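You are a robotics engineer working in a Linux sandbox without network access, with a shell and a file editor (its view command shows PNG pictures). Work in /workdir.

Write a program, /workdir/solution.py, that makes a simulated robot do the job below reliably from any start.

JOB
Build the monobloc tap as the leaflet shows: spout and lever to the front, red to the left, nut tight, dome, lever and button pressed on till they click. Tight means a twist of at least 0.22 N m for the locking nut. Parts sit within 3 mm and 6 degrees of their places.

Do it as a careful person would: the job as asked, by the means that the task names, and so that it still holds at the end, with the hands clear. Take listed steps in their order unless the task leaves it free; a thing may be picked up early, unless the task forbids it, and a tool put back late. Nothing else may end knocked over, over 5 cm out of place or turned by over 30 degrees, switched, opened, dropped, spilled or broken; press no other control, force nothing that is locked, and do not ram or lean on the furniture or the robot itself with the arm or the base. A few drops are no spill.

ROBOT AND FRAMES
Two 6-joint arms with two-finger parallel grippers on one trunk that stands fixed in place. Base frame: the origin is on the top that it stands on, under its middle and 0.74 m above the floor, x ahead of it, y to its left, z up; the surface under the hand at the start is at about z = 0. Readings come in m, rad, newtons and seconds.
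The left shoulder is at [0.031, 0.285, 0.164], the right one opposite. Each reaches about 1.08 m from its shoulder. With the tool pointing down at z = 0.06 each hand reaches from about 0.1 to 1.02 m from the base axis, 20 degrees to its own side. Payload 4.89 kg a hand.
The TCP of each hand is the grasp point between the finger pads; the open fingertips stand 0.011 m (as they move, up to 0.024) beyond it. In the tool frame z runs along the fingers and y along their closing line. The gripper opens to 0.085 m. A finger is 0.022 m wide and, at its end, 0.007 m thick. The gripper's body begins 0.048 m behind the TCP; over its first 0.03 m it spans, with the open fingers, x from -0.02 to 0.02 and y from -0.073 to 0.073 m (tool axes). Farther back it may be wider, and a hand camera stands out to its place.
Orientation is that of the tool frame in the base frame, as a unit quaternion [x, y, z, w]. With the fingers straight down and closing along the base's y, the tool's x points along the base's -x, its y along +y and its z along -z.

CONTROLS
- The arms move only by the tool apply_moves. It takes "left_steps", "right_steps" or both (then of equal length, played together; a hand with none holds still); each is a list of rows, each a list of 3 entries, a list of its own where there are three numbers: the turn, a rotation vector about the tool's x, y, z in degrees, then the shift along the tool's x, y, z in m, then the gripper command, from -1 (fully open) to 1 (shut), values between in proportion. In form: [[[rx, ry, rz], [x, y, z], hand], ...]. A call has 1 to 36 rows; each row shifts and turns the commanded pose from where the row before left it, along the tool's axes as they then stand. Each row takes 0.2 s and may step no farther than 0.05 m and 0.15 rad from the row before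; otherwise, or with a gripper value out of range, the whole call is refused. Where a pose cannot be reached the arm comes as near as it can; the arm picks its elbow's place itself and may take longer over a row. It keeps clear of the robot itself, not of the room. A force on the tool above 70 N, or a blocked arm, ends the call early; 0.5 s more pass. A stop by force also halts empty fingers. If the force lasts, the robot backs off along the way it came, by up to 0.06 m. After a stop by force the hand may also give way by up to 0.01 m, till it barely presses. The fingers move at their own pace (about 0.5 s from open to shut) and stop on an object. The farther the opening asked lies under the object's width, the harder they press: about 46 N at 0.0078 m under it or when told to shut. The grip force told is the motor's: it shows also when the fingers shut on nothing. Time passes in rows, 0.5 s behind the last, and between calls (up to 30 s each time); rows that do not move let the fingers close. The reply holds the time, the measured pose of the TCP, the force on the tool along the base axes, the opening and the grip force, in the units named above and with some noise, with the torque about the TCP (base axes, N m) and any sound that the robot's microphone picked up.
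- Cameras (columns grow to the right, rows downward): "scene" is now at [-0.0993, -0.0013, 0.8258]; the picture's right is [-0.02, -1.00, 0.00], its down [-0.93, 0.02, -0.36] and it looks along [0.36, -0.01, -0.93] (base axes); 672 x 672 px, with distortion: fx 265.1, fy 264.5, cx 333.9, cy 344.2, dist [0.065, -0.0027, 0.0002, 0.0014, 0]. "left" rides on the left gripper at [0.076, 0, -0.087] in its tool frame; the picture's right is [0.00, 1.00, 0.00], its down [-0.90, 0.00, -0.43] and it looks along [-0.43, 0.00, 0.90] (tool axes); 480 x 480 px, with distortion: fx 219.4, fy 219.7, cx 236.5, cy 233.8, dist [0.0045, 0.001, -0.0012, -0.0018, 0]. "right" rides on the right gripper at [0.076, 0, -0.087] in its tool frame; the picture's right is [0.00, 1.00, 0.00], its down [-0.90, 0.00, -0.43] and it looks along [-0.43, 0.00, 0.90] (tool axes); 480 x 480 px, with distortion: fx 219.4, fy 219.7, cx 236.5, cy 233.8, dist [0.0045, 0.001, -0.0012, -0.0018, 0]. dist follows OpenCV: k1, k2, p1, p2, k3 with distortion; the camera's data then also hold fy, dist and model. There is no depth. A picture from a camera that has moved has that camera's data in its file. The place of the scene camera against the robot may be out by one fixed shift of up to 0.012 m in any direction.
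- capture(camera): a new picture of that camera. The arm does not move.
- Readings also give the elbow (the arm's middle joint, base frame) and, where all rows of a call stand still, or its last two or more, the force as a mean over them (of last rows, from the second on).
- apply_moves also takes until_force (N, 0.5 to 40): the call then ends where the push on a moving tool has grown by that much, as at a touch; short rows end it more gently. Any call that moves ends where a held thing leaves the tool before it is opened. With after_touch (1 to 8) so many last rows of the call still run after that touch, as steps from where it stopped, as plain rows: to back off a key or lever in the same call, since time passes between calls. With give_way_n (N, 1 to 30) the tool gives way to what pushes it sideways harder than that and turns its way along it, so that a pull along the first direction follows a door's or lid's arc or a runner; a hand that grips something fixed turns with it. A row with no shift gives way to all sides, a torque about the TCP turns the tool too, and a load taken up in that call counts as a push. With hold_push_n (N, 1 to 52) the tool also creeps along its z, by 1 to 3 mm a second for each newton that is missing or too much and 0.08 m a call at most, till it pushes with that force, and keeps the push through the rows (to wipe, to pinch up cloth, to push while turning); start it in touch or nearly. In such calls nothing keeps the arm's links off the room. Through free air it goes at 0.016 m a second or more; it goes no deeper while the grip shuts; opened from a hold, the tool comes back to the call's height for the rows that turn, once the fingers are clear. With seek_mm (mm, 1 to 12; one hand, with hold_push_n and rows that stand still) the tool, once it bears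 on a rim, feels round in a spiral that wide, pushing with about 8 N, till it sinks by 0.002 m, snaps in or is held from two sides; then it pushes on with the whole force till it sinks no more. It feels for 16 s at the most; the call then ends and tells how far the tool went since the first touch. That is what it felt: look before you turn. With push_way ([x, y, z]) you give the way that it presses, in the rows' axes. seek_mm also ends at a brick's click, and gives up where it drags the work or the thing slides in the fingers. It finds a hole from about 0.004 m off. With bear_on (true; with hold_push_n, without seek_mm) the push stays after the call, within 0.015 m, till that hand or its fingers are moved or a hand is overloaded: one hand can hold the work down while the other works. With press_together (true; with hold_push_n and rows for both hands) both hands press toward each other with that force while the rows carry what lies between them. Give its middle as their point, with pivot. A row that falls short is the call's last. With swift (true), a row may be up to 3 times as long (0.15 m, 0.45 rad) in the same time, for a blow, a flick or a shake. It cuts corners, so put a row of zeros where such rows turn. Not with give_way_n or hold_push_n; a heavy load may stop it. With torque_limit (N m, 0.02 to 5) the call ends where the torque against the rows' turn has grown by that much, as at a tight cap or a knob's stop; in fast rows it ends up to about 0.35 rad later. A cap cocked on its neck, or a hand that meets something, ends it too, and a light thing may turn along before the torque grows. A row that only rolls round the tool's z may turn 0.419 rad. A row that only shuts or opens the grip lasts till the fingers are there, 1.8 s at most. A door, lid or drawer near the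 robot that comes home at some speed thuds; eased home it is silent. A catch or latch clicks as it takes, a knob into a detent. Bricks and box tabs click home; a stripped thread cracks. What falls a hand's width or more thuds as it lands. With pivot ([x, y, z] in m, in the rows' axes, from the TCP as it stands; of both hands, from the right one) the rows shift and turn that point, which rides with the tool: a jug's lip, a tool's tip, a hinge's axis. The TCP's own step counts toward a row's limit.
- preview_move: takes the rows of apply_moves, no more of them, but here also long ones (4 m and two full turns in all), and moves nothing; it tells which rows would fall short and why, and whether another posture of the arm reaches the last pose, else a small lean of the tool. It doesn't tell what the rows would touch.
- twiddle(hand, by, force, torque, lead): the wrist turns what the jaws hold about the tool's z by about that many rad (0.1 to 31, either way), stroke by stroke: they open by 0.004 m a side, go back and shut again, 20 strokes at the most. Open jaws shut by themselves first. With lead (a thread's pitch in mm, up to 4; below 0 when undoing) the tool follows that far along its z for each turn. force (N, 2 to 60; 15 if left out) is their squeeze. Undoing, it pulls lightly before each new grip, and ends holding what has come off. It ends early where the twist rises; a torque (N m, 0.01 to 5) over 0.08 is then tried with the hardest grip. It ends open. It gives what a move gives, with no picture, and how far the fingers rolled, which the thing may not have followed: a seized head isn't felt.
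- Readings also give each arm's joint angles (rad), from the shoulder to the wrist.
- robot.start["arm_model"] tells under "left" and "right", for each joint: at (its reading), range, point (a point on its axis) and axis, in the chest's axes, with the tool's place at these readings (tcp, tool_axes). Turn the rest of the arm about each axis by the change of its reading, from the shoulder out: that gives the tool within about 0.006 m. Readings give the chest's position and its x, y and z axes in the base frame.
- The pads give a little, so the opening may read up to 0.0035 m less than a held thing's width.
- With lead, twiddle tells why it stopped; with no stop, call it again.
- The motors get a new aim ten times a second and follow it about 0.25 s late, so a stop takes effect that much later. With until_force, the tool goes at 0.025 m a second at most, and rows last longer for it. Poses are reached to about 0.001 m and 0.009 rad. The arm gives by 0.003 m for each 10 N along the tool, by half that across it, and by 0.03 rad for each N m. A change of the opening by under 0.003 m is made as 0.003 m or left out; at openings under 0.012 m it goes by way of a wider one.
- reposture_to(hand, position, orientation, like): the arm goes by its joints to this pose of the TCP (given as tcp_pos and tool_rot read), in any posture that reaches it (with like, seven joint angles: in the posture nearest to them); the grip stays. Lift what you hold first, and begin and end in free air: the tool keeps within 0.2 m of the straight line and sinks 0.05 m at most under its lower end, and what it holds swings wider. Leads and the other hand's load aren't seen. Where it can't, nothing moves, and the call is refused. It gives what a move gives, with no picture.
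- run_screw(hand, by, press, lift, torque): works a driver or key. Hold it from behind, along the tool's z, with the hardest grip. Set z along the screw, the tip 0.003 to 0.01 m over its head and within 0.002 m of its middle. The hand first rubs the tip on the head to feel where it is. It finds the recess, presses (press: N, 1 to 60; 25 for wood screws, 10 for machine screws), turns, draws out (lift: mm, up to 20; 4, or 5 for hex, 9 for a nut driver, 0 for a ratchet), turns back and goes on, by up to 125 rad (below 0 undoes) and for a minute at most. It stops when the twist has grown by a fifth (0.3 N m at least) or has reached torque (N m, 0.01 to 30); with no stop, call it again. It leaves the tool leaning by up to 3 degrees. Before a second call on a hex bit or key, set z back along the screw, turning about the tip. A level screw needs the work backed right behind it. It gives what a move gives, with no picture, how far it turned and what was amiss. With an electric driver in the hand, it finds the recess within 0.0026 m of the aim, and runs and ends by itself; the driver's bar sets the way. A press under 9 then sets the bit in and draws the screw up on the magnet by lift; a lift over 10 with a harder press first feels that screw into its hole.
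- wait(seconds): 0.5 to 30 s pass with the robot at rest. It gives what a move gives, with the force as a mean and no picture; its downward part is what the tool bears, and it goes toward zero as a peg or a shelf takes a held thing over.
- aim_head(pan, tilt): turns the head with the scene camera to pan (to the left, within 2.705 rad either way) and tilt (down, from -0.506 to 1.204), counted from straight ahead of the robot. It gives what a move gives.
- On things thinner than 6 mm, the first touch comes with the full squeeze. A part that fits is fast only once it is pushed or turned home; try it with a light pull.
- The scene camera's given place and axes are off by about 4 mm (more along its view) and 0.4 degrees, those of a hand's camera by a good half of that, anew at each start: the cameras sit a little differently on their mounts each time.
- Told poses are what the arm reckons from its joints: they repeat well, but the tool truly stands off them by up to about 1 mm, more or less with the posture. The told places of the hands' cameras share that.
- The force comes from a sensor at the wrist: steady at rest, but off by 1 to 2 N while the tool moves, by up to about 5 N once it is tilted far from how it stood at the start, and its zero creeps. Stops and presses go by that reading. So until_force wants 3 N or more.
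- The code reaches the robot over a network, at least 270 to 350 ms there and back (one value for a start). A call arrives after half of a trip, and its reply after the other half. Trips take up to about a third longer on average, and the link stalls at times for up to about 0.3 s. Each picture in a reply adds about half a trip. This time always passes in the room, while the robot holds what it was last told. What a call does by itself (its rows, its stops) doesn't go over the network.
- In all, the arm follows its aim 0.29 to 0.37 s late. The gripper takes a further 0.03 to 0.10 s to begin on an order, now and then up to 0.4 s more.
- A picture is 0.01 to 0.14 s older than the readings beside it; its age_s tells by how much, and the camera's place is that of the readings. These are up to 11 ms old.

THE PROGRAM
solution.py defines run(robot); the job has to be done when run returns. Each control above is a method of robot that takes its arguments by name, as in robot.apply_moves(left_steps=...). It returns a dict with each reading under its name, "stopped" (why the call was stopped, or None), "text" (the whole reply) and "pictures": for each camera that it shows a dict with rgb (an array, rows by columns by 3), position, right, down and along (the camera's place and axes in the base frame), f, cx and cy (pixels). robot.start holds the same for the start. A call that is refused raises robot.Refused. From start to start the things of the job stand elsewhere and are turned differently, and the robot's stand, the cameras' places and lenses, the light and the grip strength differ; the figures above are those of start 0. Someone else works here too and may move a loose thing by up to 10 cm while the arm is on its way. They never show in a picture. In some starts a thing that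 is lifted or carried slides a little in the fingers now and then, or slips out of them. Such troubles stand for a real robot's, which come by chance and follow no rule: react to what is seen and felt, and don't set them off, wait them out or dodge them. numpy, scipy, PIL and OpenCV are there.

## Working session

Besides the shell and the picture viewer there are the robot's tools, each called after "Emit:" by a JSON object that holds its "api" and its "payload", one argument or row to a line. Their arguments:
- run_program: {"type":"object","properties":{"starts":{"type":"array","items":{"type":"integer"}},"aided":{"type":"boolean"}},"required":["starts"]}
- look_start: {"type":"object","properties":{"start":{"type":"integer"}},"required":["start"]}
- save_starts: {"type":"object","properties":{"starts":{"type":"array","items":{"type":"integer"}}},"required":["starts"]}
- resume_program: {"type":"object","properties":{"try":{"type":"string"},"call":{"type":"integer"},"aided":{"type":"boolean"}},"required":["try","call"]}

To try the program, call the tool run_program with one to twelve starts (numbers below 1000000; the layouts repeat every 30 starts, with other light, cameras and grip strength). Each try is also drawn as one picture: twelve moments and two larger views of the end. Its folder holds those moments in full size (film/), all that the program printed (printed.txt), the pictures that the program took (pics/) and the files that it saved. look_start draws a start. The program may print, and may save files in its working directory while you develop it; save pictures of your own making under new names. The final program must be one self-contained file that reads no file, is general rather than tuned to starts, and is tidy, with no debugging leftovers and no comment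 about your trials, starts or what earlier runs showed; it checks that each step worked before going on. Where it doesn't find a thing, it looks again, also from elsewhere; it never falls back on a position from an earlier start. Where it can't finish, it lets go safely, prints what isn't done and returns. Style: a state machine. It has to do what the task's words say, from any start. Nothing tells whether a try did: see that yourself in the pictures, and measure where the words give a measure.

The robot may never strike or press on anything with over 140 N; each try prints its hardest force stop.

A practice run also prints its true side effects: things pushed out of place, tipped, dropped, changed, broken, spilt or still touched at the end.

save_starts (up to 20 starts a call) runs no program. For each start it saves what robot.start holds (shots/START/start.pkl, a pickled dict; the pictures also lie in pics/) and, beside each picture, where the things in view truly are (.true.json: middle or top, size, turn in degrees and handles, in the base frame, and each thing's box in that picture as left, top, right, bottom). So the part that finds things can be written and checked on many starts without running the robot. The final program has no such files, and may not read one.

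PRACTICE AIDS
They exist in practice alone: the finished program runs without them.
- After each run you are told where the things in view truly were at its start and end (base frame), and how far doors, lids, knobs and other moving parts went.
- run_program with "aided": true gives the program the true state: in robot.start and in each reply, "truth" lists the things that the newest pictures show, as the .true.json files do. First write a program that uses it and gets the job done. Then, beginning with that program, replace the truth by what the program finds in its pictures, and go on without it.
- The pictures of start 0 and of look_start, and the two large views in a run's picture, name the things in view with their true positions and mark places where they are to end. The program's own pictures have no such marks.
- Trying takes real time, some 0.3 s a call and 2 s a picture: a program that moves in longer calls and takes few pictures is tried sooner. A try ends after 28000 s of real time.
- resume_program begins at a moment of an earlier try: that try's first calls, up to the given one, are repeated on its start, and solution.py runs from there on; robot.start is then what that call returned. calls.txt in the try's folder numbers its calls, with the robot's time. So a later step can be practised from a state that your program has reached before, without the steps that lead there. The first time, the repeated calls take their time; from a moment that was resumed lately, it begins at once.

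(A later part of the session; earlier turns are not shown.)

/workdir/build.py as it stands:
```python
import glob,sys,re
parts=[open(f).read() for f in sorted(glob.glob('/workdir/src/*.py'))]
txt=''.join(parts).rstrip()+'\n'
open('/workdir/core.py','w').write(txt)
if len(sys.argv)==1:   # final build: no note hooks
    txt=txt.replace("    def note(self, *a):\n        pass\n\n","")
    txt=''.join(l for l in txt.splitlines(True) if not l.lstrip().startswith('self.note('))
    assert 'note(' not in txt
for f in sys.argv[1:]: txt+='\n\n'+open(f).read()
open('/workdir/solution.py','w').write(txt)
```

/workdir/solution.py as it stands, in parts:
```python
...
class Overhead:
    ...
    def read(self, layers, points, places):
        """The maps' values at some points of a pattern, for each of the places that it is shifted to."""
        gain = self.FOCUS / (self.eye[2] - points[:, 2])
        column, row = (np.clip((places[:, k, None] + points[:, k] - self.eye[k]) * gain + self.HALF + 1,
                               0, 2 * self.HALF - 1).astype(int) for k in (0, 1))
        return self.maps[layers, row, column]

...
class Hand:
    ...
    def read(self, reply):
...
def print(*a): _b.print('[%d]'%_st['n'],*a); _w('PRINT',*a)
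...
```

```bash
cd /workdir; rm -rf src_bak_033; cp -r src src_bak_033; for s in 120 150 126; do echo "#### $s"; awk '/== approach button/{f=1} f' runs/033_start$s/log.txt | grep  "^TAKE\|^INSP\|^FELT\|^SOUGHT\|^EXAM\|^== \(take\|set\|bring\)\|PRINT\|TOUCH" | cut -c1-200; done
```

```text
#### 120
== take button #311 cpu67
TAKE button(173.1 -376.2 4.5 y30.8 t0.0 m0.60) button(173.1 -376.2 4.5 y30.8 t0.0 m0.00) pic71 TRUE(174 -374 5 y31 t0)
== set_down button #317 cpu67
INSPECT pic72 button(370.0 -450.6 24.6 y29.9 t0.3 m0.00) button(369.8 -451.2 26.0 y29.8 t2.7 m0.45) False TRUE(372 -450 25 y30 t0)
== take button #327 cpu69
TAKE button(371.5 -450.5 4.5 y28.6 t0.0 m0.59) button(372.7 -449.6 4.5 y29.0 t0.0 m0.53) pic75 TRUE(372 -450 5 y30 t0)
== bring button #332 cpu69
INSPECT pic76 button(379.6 -136.5 211.2 y-0.5 t0.1 m0.00) button(381.0 -136.5 210.2 y-0.3 t1.2 m0.44) False TRUE(379 -137 212 y1 t0)
FELT True 0.1797 TRUE(379 -137 212 y1 t0)
SOUGHT 0.1770 TRUE(379 -137 212 y1 t0)
EXAMINE pic77 button(379.6 -136.2 184.9 y3.2 t0.1 m0.52) 0.1804 TRUE(380 -135 182 y3 t0)
== take_off button #340 cpu70
PRINT button: it sits wrongly and is taken off again
== take button #342 cpu70
TAKE button(379.3 -136.5 184.9 y3.2 t0.1 m0.57) button(379.8 -136.1 184.9 y3.5 t0.1 m0.41) pic79 TRUE(380 -135 182 y3 t0)
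== bring button #346 cpu70
INSPECT pic80 button(379.6 -134.7 210.4 y-0.3 t0.4 m0.00) button(381.2 -134.5 207.2 y-0.2 t1.9 m0.45) False TRUE(380 -135 207 y0 t1)
FELT True 0.1804 TRUE(380 -135 207 y0 t1)
SOUGHT 0.1803 TRUE(380 -135 207 y0 t1)
EXAMINE pic81 button(379.6 -136.0 184.9 y0.1 t0.1 m0.53) 0.1804 TRUE(380 -135 182 y0 t0)
TOUCHED True 0.0011 TRUE(380 -135 182 y0 t0)
PRINT The tap is built.
#### 150
== take button #237 cpu31
TAKE button(174.1 -375.3 4.5 y30.8 t0.0 m0.60) button(172.4 -376.0 4.5 y29.5 t0.0 m0.43) pic51 TRUE(174 -374 5 y31 t0)
== set_down button #243 cpu31
INSPECT pic52 button(369.8 -449.7 24.4 y15.1 t0.1 m0.00) button(368.9 -449.6 24.3 y15.5 t1.4 m0.49) False TRUE(371 -448 25 y17 t0)
== take button #253 cpu33
TAKE button(371.9 -448.4 4.5 y14.7 t0.0 m0.60) button(372.1 -447.8 4.5 y15.4 t0.0 m0.54) pic55 TRUE(371 -448 5 y17 t0)
== bring button #260 cpu33
INSPECT pic56 button(380.1 -134.7 209.8 y0.3 t0.1 m0.00) button(380.4 -134.2 209.7 y-0.2 t5.1 m0.45) False TRUE(379 -135 210 y-5 t0)
FELT True 0.1769 TRUE(379 -135 210 y-5 t0)
EXAMINE pic57 button(380.8 -134.9 183.3 y-4.8 t0.2 m0.57) 0.1788 TRUE(380 -135 182 y-5 t0)
== take_off button #268 cpu34
PRINT button: it sits wrongly and is taken off again
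== take button #270 cpu34
TAKE button(380.6 -134.8 183.3 y-4.2 t0.2 m0.55) button(380.4 -135.0 183.3 y-5.3 t0.2 m0.41) pic59 TRUE(380 -135 182 y-5 t0)
== bring button #275 cpu34
INSPECT pic60 button(381.5 -134.9 209.3 y-0.1 t0.2 m0.00) button(383.0 -134.1 206.8 y-0.1 t4.5 m0.46) False TRUE(381 -135 208 y-1 t0)
FELT True 0.1784 TRUE(381 -135 208 y-1 t0)
EXAMINE pic61 button(381.4 -134.7 181.8 y-1.4 t0.2 m0.57) 0.1773 TRUE(380 -135 182 y-2 t0)
TOUCHED True 0.0021 TRUE(380 -135 182 y-2 t0)
PRINT The tap is built.
#### 126
== take button #266 cpu45
TAKE button(260.9 -329.4 4.5 y16.0 t0.0 m0.65) button(260.4 -329.5 4.5 y15.9 t0.0 m0.56) pic59 TRUE(259 -330 5 y16 t0)
== set_down button #274 cpu45
INSPECT pic60 button(369.1 -449.5 23.3 y0.1 t0.4 m0.00) button(366.0 -449.0 32.8 y-0.1 t26.1 m0.62) True TRUE(368 -449 23 y0 t0)
INSPECT pic61 button(370.4 -450.4 37.9 y29.8 t0.3 m0.00) button(370.3 -450.9 39.2 y30.0 t0.6 m0.65) False TRUE(368 -452 29 y30 t26)
== take button #284 cpu48
TAKE button(367.1 -450.1 4.5 y30.0 t0.0 m0.67) button(367.0 -450.2 4.5 y29.6 t0.0 m0.62) pic64 TRUE(366 -451 5 y30 t0)
== bring button #291 cpu49
INSPECT pic65 button(382.1 -135.1 212.4 y-0.3 t0.3 m0.00) button(381.9 -135.5 213.3 y-0.4 t5.5 m0.52) False TRUE(381 -136 213 y-4 t0)
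FELT True 0.1775 TRUE(381 -136 213 y-4 t0)
EXAMINE pic66 button(381.2 -134.5 182.4 y-4.6 t0.1 m0.59) 0.1779 TRUE(380 -135 182 y-4 t0)
== take_off button #300 cpu49
PRINT button: it sits wrongly and is taken off again
== take button #302 cpu50
TAKE button(381.0 -134.4 182.4 y-3.2 t0.1 m0.64) button(381.2 -134.1 182.4 y-4.0 t0.1 m0.48) pic68 TRUE(380 -135 182 y-4 t0)
== bring button #308 cpu50
INSPECT pic69 button(381.7 -134.2 211.3 y-0.6 t0.4 m0.00) button(381.6 -134.4 211.5 y-0.6 t2.9 m0.50) False TRUE(381 -135 211 y-1 t0)
FELT True 0.1780 TRUE(381 -135 211 y-1 t0)
EXAMINE pic70 button(380.9 -134.2 182.4 y-1.3 t0.1 m0.60) 0.1779 TRUE(380 -135 182 y-2 t0)
TOUCHED True 0.0015 TRUE(380 -135 182 y-2 t0)
PRINT The tap is built.
```

```bash
cd /workdir && python3 build.py && wc solution.py && grep -n "note(" solution.py | head; python3 -c "import ast,sys; ast.parse(open('solution.py').read()); print('ok')"; grep -n "^import\|^from\|open(" solution.py; diff -rq src src_bak_033
```

```text
  2006  12346 101193 solution.py
ok
6:import contextlib
7:import copy
8:import itertools
9:from dataclasses import dataclass, field, replace
11:import cv2
12:import numpy as np
13:from scipy.spatial import cKDTree
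14:from scipy.spatial.transform import Rotation
```

```bash
cd /workdir && sed -n 1,520p solution.py
```

```text
"""Builds the monobloc tap: finds each part with the cameras, fits it on the body and checks it.

Lengths are in metres and angles in radians unless a name or a docstring says otherwise.
A pose is a 4 x 4 matrix in the robot's base frame.
"""
import contextlib
import copy
import itertools
from dataclasses import dataclass, field, replace

import cv2
import numpy as np
from scipy.spatial import cKDTree
from scipy.spatial.transform import Rotation

MM = 0.001
DEG = np.pi / 180
X, Y, UP = np.eye(3)


# ---------------------------------------------------------------- geometry

def unit(v):
    return v / (np.linalg.norm(v, axis=-1, keepdims=True) + 1e-12)


def dot(a, b):
    return np.einsum('...i,...i->...', a, b)


def wrap(angle, period=2 * np.pi):
    return (angle + period / 2) % period - period / 2


def frame(rotation=np.eye(3), origin=np.zeros(3)):
    """Poses from rotations and origins, either of which may be a stack."""
    rotation, origin = np.asarray(rotation, float), np.asarray(origin, float)
    pose = np.zeros(np.broadcast_shapes(rotation.shape[:-2], origin.shape[:-1]) + (4, 4))
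    pose[..., :3, :3], pose[..., :3, 3], pose[..., 3, 3] = rotation, origin, 1
    return pose


def shift(x=0.0, y=0.0, z=0.0):
    return frame(origin=[x, y, z])


def turn(axis, angle):
    return frame(Rotation.from_rotvec(np.multiply.outer(angle, axis)).as_matrix())


def moved(pose, offset):
    """The pose shifted along the base axes."""
    return frame(pose[..., :3, :3], pose[..., :3, 3] + offset)


def carry(pose, points):
    return points @ pose[:3, :3].T + pose[:3, 3]


def inverse(pose):
    return np.linalg.inv(pose)


def rotation_between(a, b):
    """The rotation vector that takes pose a to pose b, along the axes of a."""
    return Rotation.from_matrix(np.swapaxes(a[..., :3, :3], -1, -2) @ b[..., :3, :3]).as_rotvec()


def distance(a, b):
    return np.linalg.norm(a[..., :3, 3] - b[..., :3, 3], axis=-1)


def heading(pose):
    return np.arctan2(pose[..., 1, 0], pose[..., 0, 0])


def tilt(pose):
    return np.arccos(np.clip(pose[..., 2, 2], -1, 1))


def combinations(*choices):
    """One flat array for each list of choices, together running through all their combinations."""
    return [values.ravel() for values in np.meshgrid(*choices, indexing='ij')]


def capsule_gaps(centres, radii, ends, capsule_radii):
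    """For each of N postures, the gap of each of K balls to the nearest of C capsules."""
    start, span = ends[:, None, :, 0], ends[:, None, :, 1] - ends[:, None, :, 0]
    offset = centres[:, :, None] - start
    along = np.clip(dot(offset, span) / (dot(span, span) + 1e-12), 0, 1)
    return (np.linalg.norm(offset - along[..., None] * span, axis=-1) - capsule_radii).min(axis=2) - radii


# ---------------------------------------------------------------- shapes (given in millimetres)

CHROME, WHITE, BRASS, BLUE, RED, WOOD, DARK, MAT, PLAIN = range(9)
ROUND = np.arange(48) * 2 * np.pi / 48


def loop(radius, z, corners=0, angles=ROUND):
    """A level circle, or a regular polygon around it with a flat toward +x."""
    if corners:
        radius = radius / np.cos(wrap(angles, 2 * np.pi / corners))
    return np.column_stack([radius * np.cos(angles), radius * np.sin(angles), z + 0 * angles])


def lathe(*profile):
    """Loops along a profile that runs outward at the bottom, then upward and inward."""
    return np.array([loop(*point) for point in profile])


def box(x, y, z):
    corners = np.array([[x[0], y[0]], [x[1], y[0]], [x[1], y[1]], [x[0], y[1]]], float)
    middle = 0 * corners + corners.mean(axis=0)
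    return np.array([np.column_stack([outline, np.full(4, height)])
                     for outline, height in ((middle, z[0]), (corners, z[0]), (corners, z[1]), (middle, z[1]))])


def disc(radius, centre):
    return lathe((radius, 0), (0, 0))[:, ::2] + centre


def pipe(radius, path):
    """A round pipe along a path in the x-z plane, shut at its far end."""
    path = np.array([[x, 0, z] for x, z in path], float)
    normals = np.cross(unit(np.gradient(path, axis=0)), -Y)
    cos, sin = np.cos(ROUND[::2, None]), np.sin(ROUND[::2, None])
    loops = [centre + radius * (cos * normal + sin * Y) for centre, normal in zip(path, normals)]
    return np.array(loops + [0 * loops[-1] + path[-1]])


def evenly(weights, count):
    """So many indices, each as often as its weight deserves."""
    return np.searchsorted(np.cumsum(weights), (np.arange(count) + 0.5) / count * weights.sum())


def scatter(quads, areas, count):
    """Points spread evenly over quadrilaterals, and the one that each lies on."""
    index = evenly(areas, count)
    u, v = (np.arange(count)[:, None] * [0.754878, 0.56984] % 1).T[:, :, None]
    q = quads[index]
    return (q[:, 0] * (1 - u) + q[:, 1] * u) * (1 - v) + (q[:, 3] * (1 - u) + q[:, 2] * u) * v, index


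def mirrors_mat(colours, normals, rays, up):
    """Where chrome throws the look down to the bench, so that it hardly stands out from it."""
    return (colours == CHROME) & (2 * dot(normals, rays) * (normals @ up) - rays @ up < -0.15)


class Shape:
    """A thing's surface, from lofts: each a stack of loops with the colours of the bands between them."""

    def __init__(self, *lofts, spacing=3 * MM):
        quads, colours, edges = [], [], []
        for loops, colour in lofts:
            loops = loops * MM
            after = np.roll(loops, -1, axis=1)
            index = sum(map(len, quads)) + np.arange(loops[1:, :, 0].size).reshape(len(loops) - 1, -1)
            quads.append(np.stack([loops[:-1], after[:-1], after[1:], loops[1:]], axis=2).reshape(-1, 4, 3))
            colours.append(np.broadcast_to(np.reshape(colour, (len(colour), -1)) if np.ndim(colour) else colour,
                                           index.shape).ravel())
            closed = np.allclose(loops[0], loops[-1])
            edges += [(loops[1:-1], after[1:-1], index[:-1], index[1:]),
                      (loops[:-1], loops[1:], np.roll(index, 1, axis=1), index),
                      (loops[:1], after[:1], index[-1:] if closed else index[:1], index[:1])]
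        self.quads, colours = np.concatenate(quads), np.concatenate(colours)
        spans = np.cross(self.quads[:, 2] - self.quads[:, 0], self.quads[:, 3] - self.quads[:, 1]) / 2
        self.normals, areas = unit(spans / MM ** 2), np.linalg.norm(spans, axis=1)
        self.low, self.high = self.quads.min(axis=(0, 1)), self.quads.max(axis=(0, 1))
        self.middle = (self.low + self.high) / 2
        self.radius = np.linalg.norm(self.quads - self.middle, axis=-1).max()

        start, end = (np.concatenate([edge[k].reshape(-1, 3) for edge in edges]) for k in (0, 1))
        faces = np.column_stack([np.concatenate([edge[k].ravel() for edge in edges]) for k in (2, 3)])
        pieces = np.ceil(np.linalg.norm(end - start, axis=1) / (1.3 * spacing) - 0.05).astype(int)
        edge = np.repeat(np.arange(len(pieces)), pieces)
        share = (np.arange(len(edge)) - np.repeat(np.cumsum(pieces) - pieces, pieces) + 0.5) / pieces[edge]
        self.edge_points = start[edge] + share[:, None] * (end - start)[edge]
        self.edge_steps = (end - start)[edge] / pieces[edge, None]
        a, b = faces[edge].T
        self.edge_normals, self.edge_colours = (self.normals[a], self.normals[b]), (colours[a], colours[b])
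        self.edge_sharp = (dot(*self.edge_normals) < np.cos(28 * DEG)) | (colours[a] != colours[b]) | (a == b)

        inner = scatter(self.quads, areas, int(areas.sum() / spacing ** 2))[0]
        self.skin = np.vstack([inner, self.edge_points[self.edge_sharp]])
        colour_share = np.bincount(colours, areas)[colours] / areas.sum()
        self.spots, index = scatter(self.quads, areas / np.minimum(colour_share, 0.05), 500)
        self.spot_normals, self.spot_colours = self.normals[index], colours[index]

    def hides(self, eye, points):
        """Which points this shape hides from an eye; both are given in the shape's frame."""
        facing = dot(self.normals, eye - self.quads[:, 0]) > 0
        corners, normals, rays = self.quads[facing] - eye, self.normals[facing], points - eye
        walls = np.cross(corners, np.roll(corners, -1, axis=1))
        through = (walls @ rays.T <= 1e-12).all(axis=1)
        return (through & (normals @ rays.T < dot(normals, corners[:, 0])[:, None] - 0.25 * MM)).any(axis=0)

    def outline(self, eye, up):
        """Points, directions and weights (lengths, less where chrome mirrors the mat) of the edges that an eye sees."""
        rays = unit(eye - self.edge_points)
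        facing = [dot(normals, rays) > 0 for normals in self.edge_normals]
        showing = [faces & ~mirrors_mat(colours, normals, rays, up)
                   for faces, colours, normals in zip(facing, self.edge_colours, self.edge_normals)]
        rim = (facing[0] != facing[1]) | (self.edge_sharp & facing[0])
        seen = np.flatnonzero(rim | (showing[0] != showing[1]))
        seen = seen[~self.hides(eye, self.edge_points[seen])]
        rays, steps = rays[seen], self.edge_steps[seen]
        contour = np.cross(self.edge_normals[0][seen] + self.edge_normals[1][seen], rays)
        directions = unit(np.where((rim & ~self.edge_sharp)[seen, None], contour, steps))
        lengths = np.abs(dot(steps, np.cross(rays, np.cross(directions, rays))))
        return self.edge_points[seen], directions, lengths * np.where((showing[0] | showing[1])[seen], 1, 0.3)

    def face(self, eye, up):
        """Points and colours of the surface that an eye sees, and how squarely it sees them."""
        rays = unit(eye - self.spots)
        facing = dot(self.spot_normals, rays)
        telling = (self.spot_colours != PLAIN) & ~mirrors_mat(self.spot_colours, self.spot_normals, rays, up)
        seen = np.flatnonzero((facing > 0.2) & telling)
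        seen = seen[~self.hides(eye, self.spots[seen])]
        return self.spots[seen], self.spot_colours[seen], facing[seen]


def cartridge_shape():
    foot = lathe((0, 0), (17.4, 0), (17.4, 4))
    foot[..., 0] = np.minimum(foot[..., 0], 10)
    body = lathe((17.4, 4), (17.4, 33.5), (11, 33.5), (11, 47.3), (4.5, 47.3, 4), (4.5, 66, 4), (0, 66))
    return Shape((np.vstack([foot, body]), [BLUE] * 5 + [WHITE] * 4), (disc(2.5, (0, 14.2, 33.7)), RED))


def lever_shape():
    hub = lathe((0, 14), (6.2, 14), (6.2, 0), (19.7, 0), (18.7, 25), (4.1, 25), (4.1, 30.5), (0, 30.5))
    handle = box((-90, -14), (-6.8, 6.8), (-5, 0))
    handle[..., 2] += 19.4 - 0.18 * handle[..., 0]
    return Shape((hub, CHROME), (handle, CHROME))


def spout_shape():
    bend = np.linspace(-25, 90, 9) * DEG
    path = [(-24, 24.4), (-60, 40.2), (-100, 57.7), *zip(-151.5 - 15 * np.sin(bend), 65 + 15 * np.cos(bend)), (-166.5, 51)]
    return Shape((lathe((22, 0), (25.4, 0), (25.4, 50), (22, 50), (22, 0)), CHROME), (pipe(10, path), CHROME))


# Each part stands on its origin as it does on the finished tap: the front is -x and the left is +y.
BASE_RING = Shape((lathe((21.7, 0), (28.4, 0), (28.4, 6.3), (26.4, 10), (21.7, 10), (21.7, 0)), CHROME))
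BEARING_RING = Shape((lathe((21.5, 0), (25.5, 0), (25.5, 8), (21.5, 8), (21.5, 0)), WHITE))
SPOUT = spout_shape()
CARTRIDGE = cartridge_shape()
NUT = Shape((lathe((21.5, 0), (23.3, 0), (23.3, 15), (16, 15, 6), (16, 26, 6), (11.4, 26), (11.4, 13.3), (21.5, 13.3),
                   (21.5, 0)), BRASS))
DOME = Shape((lathe((24.7, 0), (26.4, 0), (26.4, 20), (23.6, 30), (21, 35), (18.9, 35), (24.7, 20), (24.7, 0)), CHROME),
             (disc(24.7, (0, 0, 0)), DARK))
LEVER = lever_shape()
BUTTON = Shape((lathe((0, 3.5), (5.6, 3.5), (5.6, 0), (8.7, 0), (8.7, 9), (0, 9)), [np.where(ROUND < np.pi - 0.01, RED, BLUE)]),
               spacing=1.5 * MM)
BLOCK = Shape((box((-55, 55), (-75, 75), (0, 38)), [PLAIN, PLAIN, WHITE]),
              (disc(5.8, (-34, 52, 38.3)), RED), (disc(5.8, (-34, -52, 38.3)), BLUE),
              (lathe((20.9, 38), (20.9, 128.7), (18.9, 130.8), (18.8, 97), (0, 97)), BRASS))
REST = Shape((box((-113, 113), (-36, 36), (0, 8.5)), WOOD), (box((-104, -72), (-17.5, 17.5), (8.5, 60)), WOOD),
             (lathe((18.7, 8.5), (18.7, 22), (0, 22)) + (76.5, 0, 0), WOOD), spacing=5 * MM)
CARTON = Shape((box((-65, 65), (-150, 150), (0, 70)), WOOD), spacing=10 * MM)
LEAFLET = Shape((box((0, 2), (-210, 210), (0, 300)) @ turn(Y, 28 * DEG)[:3, :3].T, WHITE), spacing=10 * MM)

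# Yaws, in degrees, at which only its coloured marks tell a shape from itself.
LOOK_ALIKES = {CARTRIDGE: range(0, 360, 90), BUTTON: range(0, 360, 10)}
# Shapes that look much the same from below: the half turn that shows it, and the lead in merit that proves it.
UNDERSIDES = {BASE_RING: (shift(z=10 * MM) @ turn(X, np.pi), 0.05), LEVER: (shift(z=31 * MM) @ turn(X, np.pi), 0.11),
              BUTTON: (shift(z=9 * MM) @ turn(Y, np.pi), -0.08)}


# ---------------------------------------------------------------- the arms as bodies

FULL_OPENING = 0.085
PAD_HALF_WIDTH = 0.011
HAND_DOWN = frame(np.diag([-1.0, 1.0, -1.0]))
SHOULDER = np.array([0.06, 0.42, 0.164])
JOINT_RANGE = np.array([[-2.9, 2.9], [-1.6, 1.9], [0.15, 2.8], [-1.1, 4.7], [0.25, 2.89], [-2.95, 2.95]])
MAST = np.array([[[[0.028, 0, 0], [-0.228, 0, 0.83]], [[0, 0, 0], [0, 0, 0.02]]]]), np.array([0.01, 0.03])
SELF_MARGIN = 0.03
DOUBT = 0.01  # how much nearer to itself than that the robot may be able to come


def tip_reach(opening):
    """How far the fingertips stand beyond the TCP."""
    return np.interp(opening / MM, [0, 18, 35, 50, 57, 70, 85], [24.1, 24.3, 23.3, 21.0, 19.6, 16.2, 11.0]) * MM


def hand_balls(opening):
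    """Centres in the tool frame and radii of balls that cover the hand."""
    tip, half = tip_reach(opening), opening / 2
    finger = [(x, half + 0.0035, tip - back, 0.004)
              for x in (-0.007, 0, 0.007) for back in (0.004, 0.011, 0.018, 0.026, 0.034)]
    finger += [(0, half + 0.012, tip - 0.036, 0.011), (0, half + 0.017, tip - 0.052, 0.015),
               (0, half / 2 + 0.034, -0.055, 0.016), (0, 0.052, -0.082, 0.021), (0, 0.022, -0.068, 0.02)]
    balls = finger + [(x, -y, z, r) for x, y, z, r in finger]
    balls += [(0, 0, -0.068, 0.02), (0, 0, -0.11, 0.04), (0, 0, -0.145, 0.04), (0, 0, -0.18, 0.04),
              (0.08, 0, -0.102, 0.026), (0.05, 0, -0.112, 0.02), (-0.04, 0, -0.105, 0.025)]
    balls = np.array(balls)
    return balls[:, :3], balls[:, 3]


class Posture:
    """Joint angles, their slack to the limits, and link capsules of one arm for a stack of tool poses."""

    RADII = np.array([0.075, 0.06, 0.06, 0.05, 0.055, 0.038, 0.04, 0.04, 0.04])

    def __init__(self, side, poses):
        self.poses = poses = poses.reshape(-1, 4, 4)
        flip = np.array([1, side, 1])
        x, z = poses[:, :3, 0] * flip, poses[:, :3, 2] * flip
        wrist = poses[:, :3, 3] * flip - 0.242 * z
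        reach = wrist - SHOULDER
        offset = 0.134 / np.hypot(reach[:, 0], reach[:, 1])
        swing = np.arctan2(-reach[:, 1], reach[:, 0]) - np.arcsin(np.minimum(offset, 1))
        out = np.column_stack([np.cos(swing), -np.sin(swing), 0 * swing])
        across = np.cross(UP, out)

        def in_plane(angle):
            return np.sin(angle)[:, None] * out + np.cos(angle)[:, None] * UP

        pitch = np.arctan2(-dot(z, out), -z[:, 2])
        link = in_plane(pitch + np.pi / 2)
        ahead, above = dot(reach - 0.1 * link, out), (reach - 0.1 * link)[:, 2]
        fold = np.arccos(np.clip((ahead ** 2 + above ** 2 - 0.425 ** 2 - 0.392 ** 2) / (2 * 0.425 * 0.392), -1, 1))
        lift = np.arctan2(ahead, above) - np.arctan2(0.392 * np.sin(fold), 0.425 + 0.392 * np.cos(fold))
        sideways = np.cross(z, link)
        self.roll = np.arctan2(dot(x, sideways), -dot(x, link))
        self.roll_axes = -link * flip, sideways * flip
        bend = np.arccos(np.clip(-dot(z, across), -1, 1))
        self.joints = np.column_stack([swing, lift, fold, lift + fold - pitch, bend, self.roll])
        self.slack = np.column_stack(
            [0.9 - offset, self.joints - JOINT_RANGE[:, 0], JOINT_RANGE[:, 1] - self.joints]).min(axis=1)

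        shoulder = SHOULDER + 0 * out
        elbow = shoulder + 0.425 * in_plane(lift)
        fore = elbow + 0.392 * in_plane(lift + fold)
        self.links = np.array([
            (shoulder - 0.164 * UP, shoulder - 0.12 * UP), (shoulder - 0.1 * UP, shoulder + 0.02 * UP),
            (shoulder - 0.038 * across, shoulder - 0.158 * across), (shoulder - 0.138 * across, elbow - 0.138 * across),
            (elbow - 0.027 * across, elbow - 0.147 * across), (elbow - 0.007 * across, fore - 0.007 * across),
            (fore + 0.013 * across, fore - 0.127 * across), (wrist - 0.11 * link, wrist + 0.01 * link),
            (wrist - 0.02 * z, wrist + 0.06 * z)]).transpose(2, 0, 1, 3) * flip

    def link_balls(self, first, last):
        """Balls strung along some of the links."""
        ends = self.links[:, first:last + 1]
        share = np.linspace(0, 1, 6)[:, None]
        centres = ends[:, :, None, 0] * (1 - share) + ends[:, :, None, 1] * share
        return centres.reshape(len(ends), -1, 3), np.repeat(self.RADII[first:last + 1], len(share))

    def place(self, points):
        """Points of the tool frame, in the base frame for each posture."""
        return np.einsum('nij,kj->nki', self.poses[:, :3, :3], points) + self.poses[:, None, :3, 3]


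def glide(side, start, goal, stride, arc=False):
    """Tool poses from start to goal, one for each row, with the wrist rolling evenly inside its range."""
    rolls = Posture(side, np.array([start, goal])).roll
    foot = complex(SHOULDER[0], side * SHOULDER[1])

    def at(share):
        share = share[:, None]
        origin = start[:3, 3] * (1 - share) + goal[:3, 3] * share
        if arc:
            a, b = complex(*start[:2, 3]) - foot, complex(*goal[:2, 3]) - foot
            spot = foot + a * (b / a) ** share[:, 0]
            origin[:, 0], origin[:, 1] = spot.real, spot.imag
        z = unit(start[:3, 2] * (1 - share) + goal[:3, 2] * share)
        roll = rolls[0] * (1 - share) + rolls[1] * share
        zero, quarter = Posture(side, frame(np.stack([z, z, z], axis=-1), origin)).roll_axes
        x = zero * np.cos(roll) + quarter * np.sin(roll)
        return frame(np.stack([x, np.cross(z, x), z], axis=-1), origin)

    fine = np.linspace(0, 1, 61)
    poses = at(fine)
    rows = np.maximum(distance(poses[:-1], poses[1:]) / stride,
                      np.linalg.norm(rotation_between(poses[:-1], poses[1:]), axis=1) / 0.13)
    rows = np.concatenate([[0], np.cumsum(rows + 1e-9)])
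    return at(np.interp(np.linspace(0, rows[-1], int(np.ceil(rows[-1])) + 1)[1:], rows, fine))


# ---------------------------------------------------------------- pictures

CAMERA = frame(np.array([[0, -0.9034, -0.4287], [1, 0, 0], [0, -0.4287, 0.9034]]), [0.076, 0, -0.087])
MAT_COLOUR = np.array([88.0, 106.0, 78.0])


@dataclass(eq=False)
class Thing:
    """A shape at a pose. It is level if its height and tilt are known from how it rests; merit tells how well it was seen."""
    shape: Shape
    pose: np.ndarray
    level: bool = True
    merit: float = 0.0

    @property
    def middle(self):
        return carry(self.pose, self.shape.middle)

    @property
    def skin(self):
        return carry(self.pose, self.shape.skin)

    def hides(self, eye, points):
        rays = unit(points - eye)
        near = np.linalg.norm(np.cross(rays, self.middle - eye), axis=1) < self.shape.radius
        if near.any():
            local = inverse(self.pose)
            near[near] = self.shape.hides(carry(local, eye), carry(local, points[near]))
        return near


def sample(image, pixels, interpolation=cv2.INTER_LINEAR):
    """The values of an image at a stack of (column, row) places; zero outside it."""
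    count = pixels.size // 2
    grid = np.zeros((count // 256 + 1, 256, 2), np.float32)
    grid.reshape(-1, 2)[:count] = pixels.reshape(-1, 2)
    values = cv2.remap(image, grid, None, interpolation).reshape(grid.size // 2, -1)
    return values[:count].reshape(pixels.shape[:-1] + image.shape[2:])


class View:
    """One picture, balanced on the green mat, with the pose of its camera (x right, y down, z along the view)."""

    def __init__(self, picture, mount=np.eye(4), opening=None):
        axes = Rotation.from_matrix(np.column_stack([picture[k] for k in ('right', 'down', 'along')]))
        self.told = frame(axes.as_matrix(), picture['position'])
        self.pose = self.told @ mount
        self.focus = np.array([picture['f'], picture.get('fy', picture['f'])])
        self.centre = np.array([picture['cx'], picture['cy']])
        self.lens = np.array(picture.get('dist', np.zeros(5)), float)
        self.rgb = cv2.GaussianBlur(np.asarray(picture['rgb'], np.float32), (0, 0), 0.5)
        self.clear = np.pad(np.ones(np.subtract(self.rgb.shape[:2], 6), np.float32), 3)
        if opening is not None:
            self.blank_fingers(opening)
        red, green, blue = np.moveaxis(self.rgb, -1, 0)
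        mat = (green ** 2 > 1.33 * red * blue) & (green > 0.88 * red) & (green > 35) & (self.clear > 0)
        if mat.sum() > 2000:
            self.rgb = self.rgb * (MAT_COLOUR / np.median(self.rgb[mat], axis=0)).astype(np.float32)
        self.slopes = [cv2.Scharr(self.rgb, -1, *axis, scale=1 / 32) for axis in ((1, 0), (0, 1))]

    @property
    def eye(self):
        return self.pose[:3, 3]

    @property
    def tool(self):
        return self.told @ inverse(CAMERA)

    def pixels(self, points):
        """Where points of the base frame show."""
        local = (points - self.eye) @ self.pose[:3, :3]
        x, y = np.clip(np.moveaxis(local[..., :2] / np.maximum(local[..., 2:], 1e-3), -1, 0), -2.5, 2.5)
        k1, k2, p1, p2, k3 = self.lens
        r2 = x * x + y * y
        gain = 1 + r2 * (k1 + r2 * (k2 + r2 * k3))
        return np.stack([x * gain + 2 * p1 * x * y + p2 * (r2 + 2 * x * x),
                         y * gain + 2 * p2 * x * y + p1 * (r2 + 2 * y * y)], axis=-1) * self.focus + self.centre

    def blank_fingers(self, opening):
        """Marks the part of a hand camera's picture that the gripper covers."""
        tip, half = tip_reach(opening) / MM, opening / MM / 2
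        for side in (-1, 1):
            for corners in (box((-11, 11), (half, half + 8), (tip - 38, tip)),
                            box((-14, 14), (half + 3, half + 24), (tip - 60, tip - 36)),
                            box((-19, 19), (half / 2 + 8, half + 32), (-80, tip - 52)),
                            box((-20, 20), (0, 90), (-80, -50))):
                self.blank(carry(self.tool, corners.reshape(-1, 3) * [MM, side * MM, MM]))
        self.clear = cv2.erode(self.clear, np.ones((5, 5), np.uint8))

    def blank(self, points):
        """Leaves out what lies behind the hull of some points."""
        ahead = points[(points - self.eye) @ self.pose[:3, 2] > 0.01]
        if len(ahead) > 2:
            cv2.fillConvexPoly(self.clear, cv2.convexHull(self.pixels(ahead).round().astype(np.int32)), 0)

    def without(self, things):
        """The same picture with some things left out."""
        view = copy.copy(self)
        view.clear = self.clear.copy()
        for thing in things:
            view.blank(thing.skin)
        return view

    def across(self, points, directions):
        """Pixels of edge points, and the picture's directions square to the edges."""
        pixels = self.pixels(points)
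        along = unit((self.pixels(points + directions * 0.1 * MM) - pixels) / MM)
        return pixels, along[..., ::-1] * [1, -1]

    def edginess(self, pixels, normals, interpolation=cv2.INTER_LINEAR):
        """The contrast of the picture's edges that run square to the given normals."""
        dx, dy = (sample(slope, pixels, interpolation) for slope in self.slopes)
        nx, ny = normals[..., :1].astype(np.float32), normals[..., 1:].astype(np.float32)
        square, along = dx * nx + dy * ny, dx * ny - dy * nx
        return np.maximum(np.sqrt(dot(square, square)) - np.sqrt(dot(along, along)), 0)

    def outline(self, thing, others=()):
        """The edges of a thing that this picture shows: points and directions in the thing's frame, and lengths."""
        points, directions, lengths = thing.shape.outline(carry(inverse(thing.pose), self.eye), thing.pose[2, :3])
        seen = self.shows(carry(thing.pose, points), others)
        return points[seen], directions[seen], lengths[seen]

    def shows(self, points, others=()):
        """Which points are in the picture and hidden by none of some things."""
        seen = sample(self.clear, self.pixels(points)) > 0.99
        for other in others:
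            seen[seen] = ~other.hides(self.eye, points[seen])
        return seen


def firmness(contrast):
    """Contrast on a scale from 0 (grain) to 1 (a plain edge)."""
    return contrast ** 2 / (contrast ** 2 + 7.0 ** 2)


class EdgeMatch:
    """The edges of a picture that lie near a thing's outline."""

    def __init__(self, view, thing, others, reach):
        self.view = view
```

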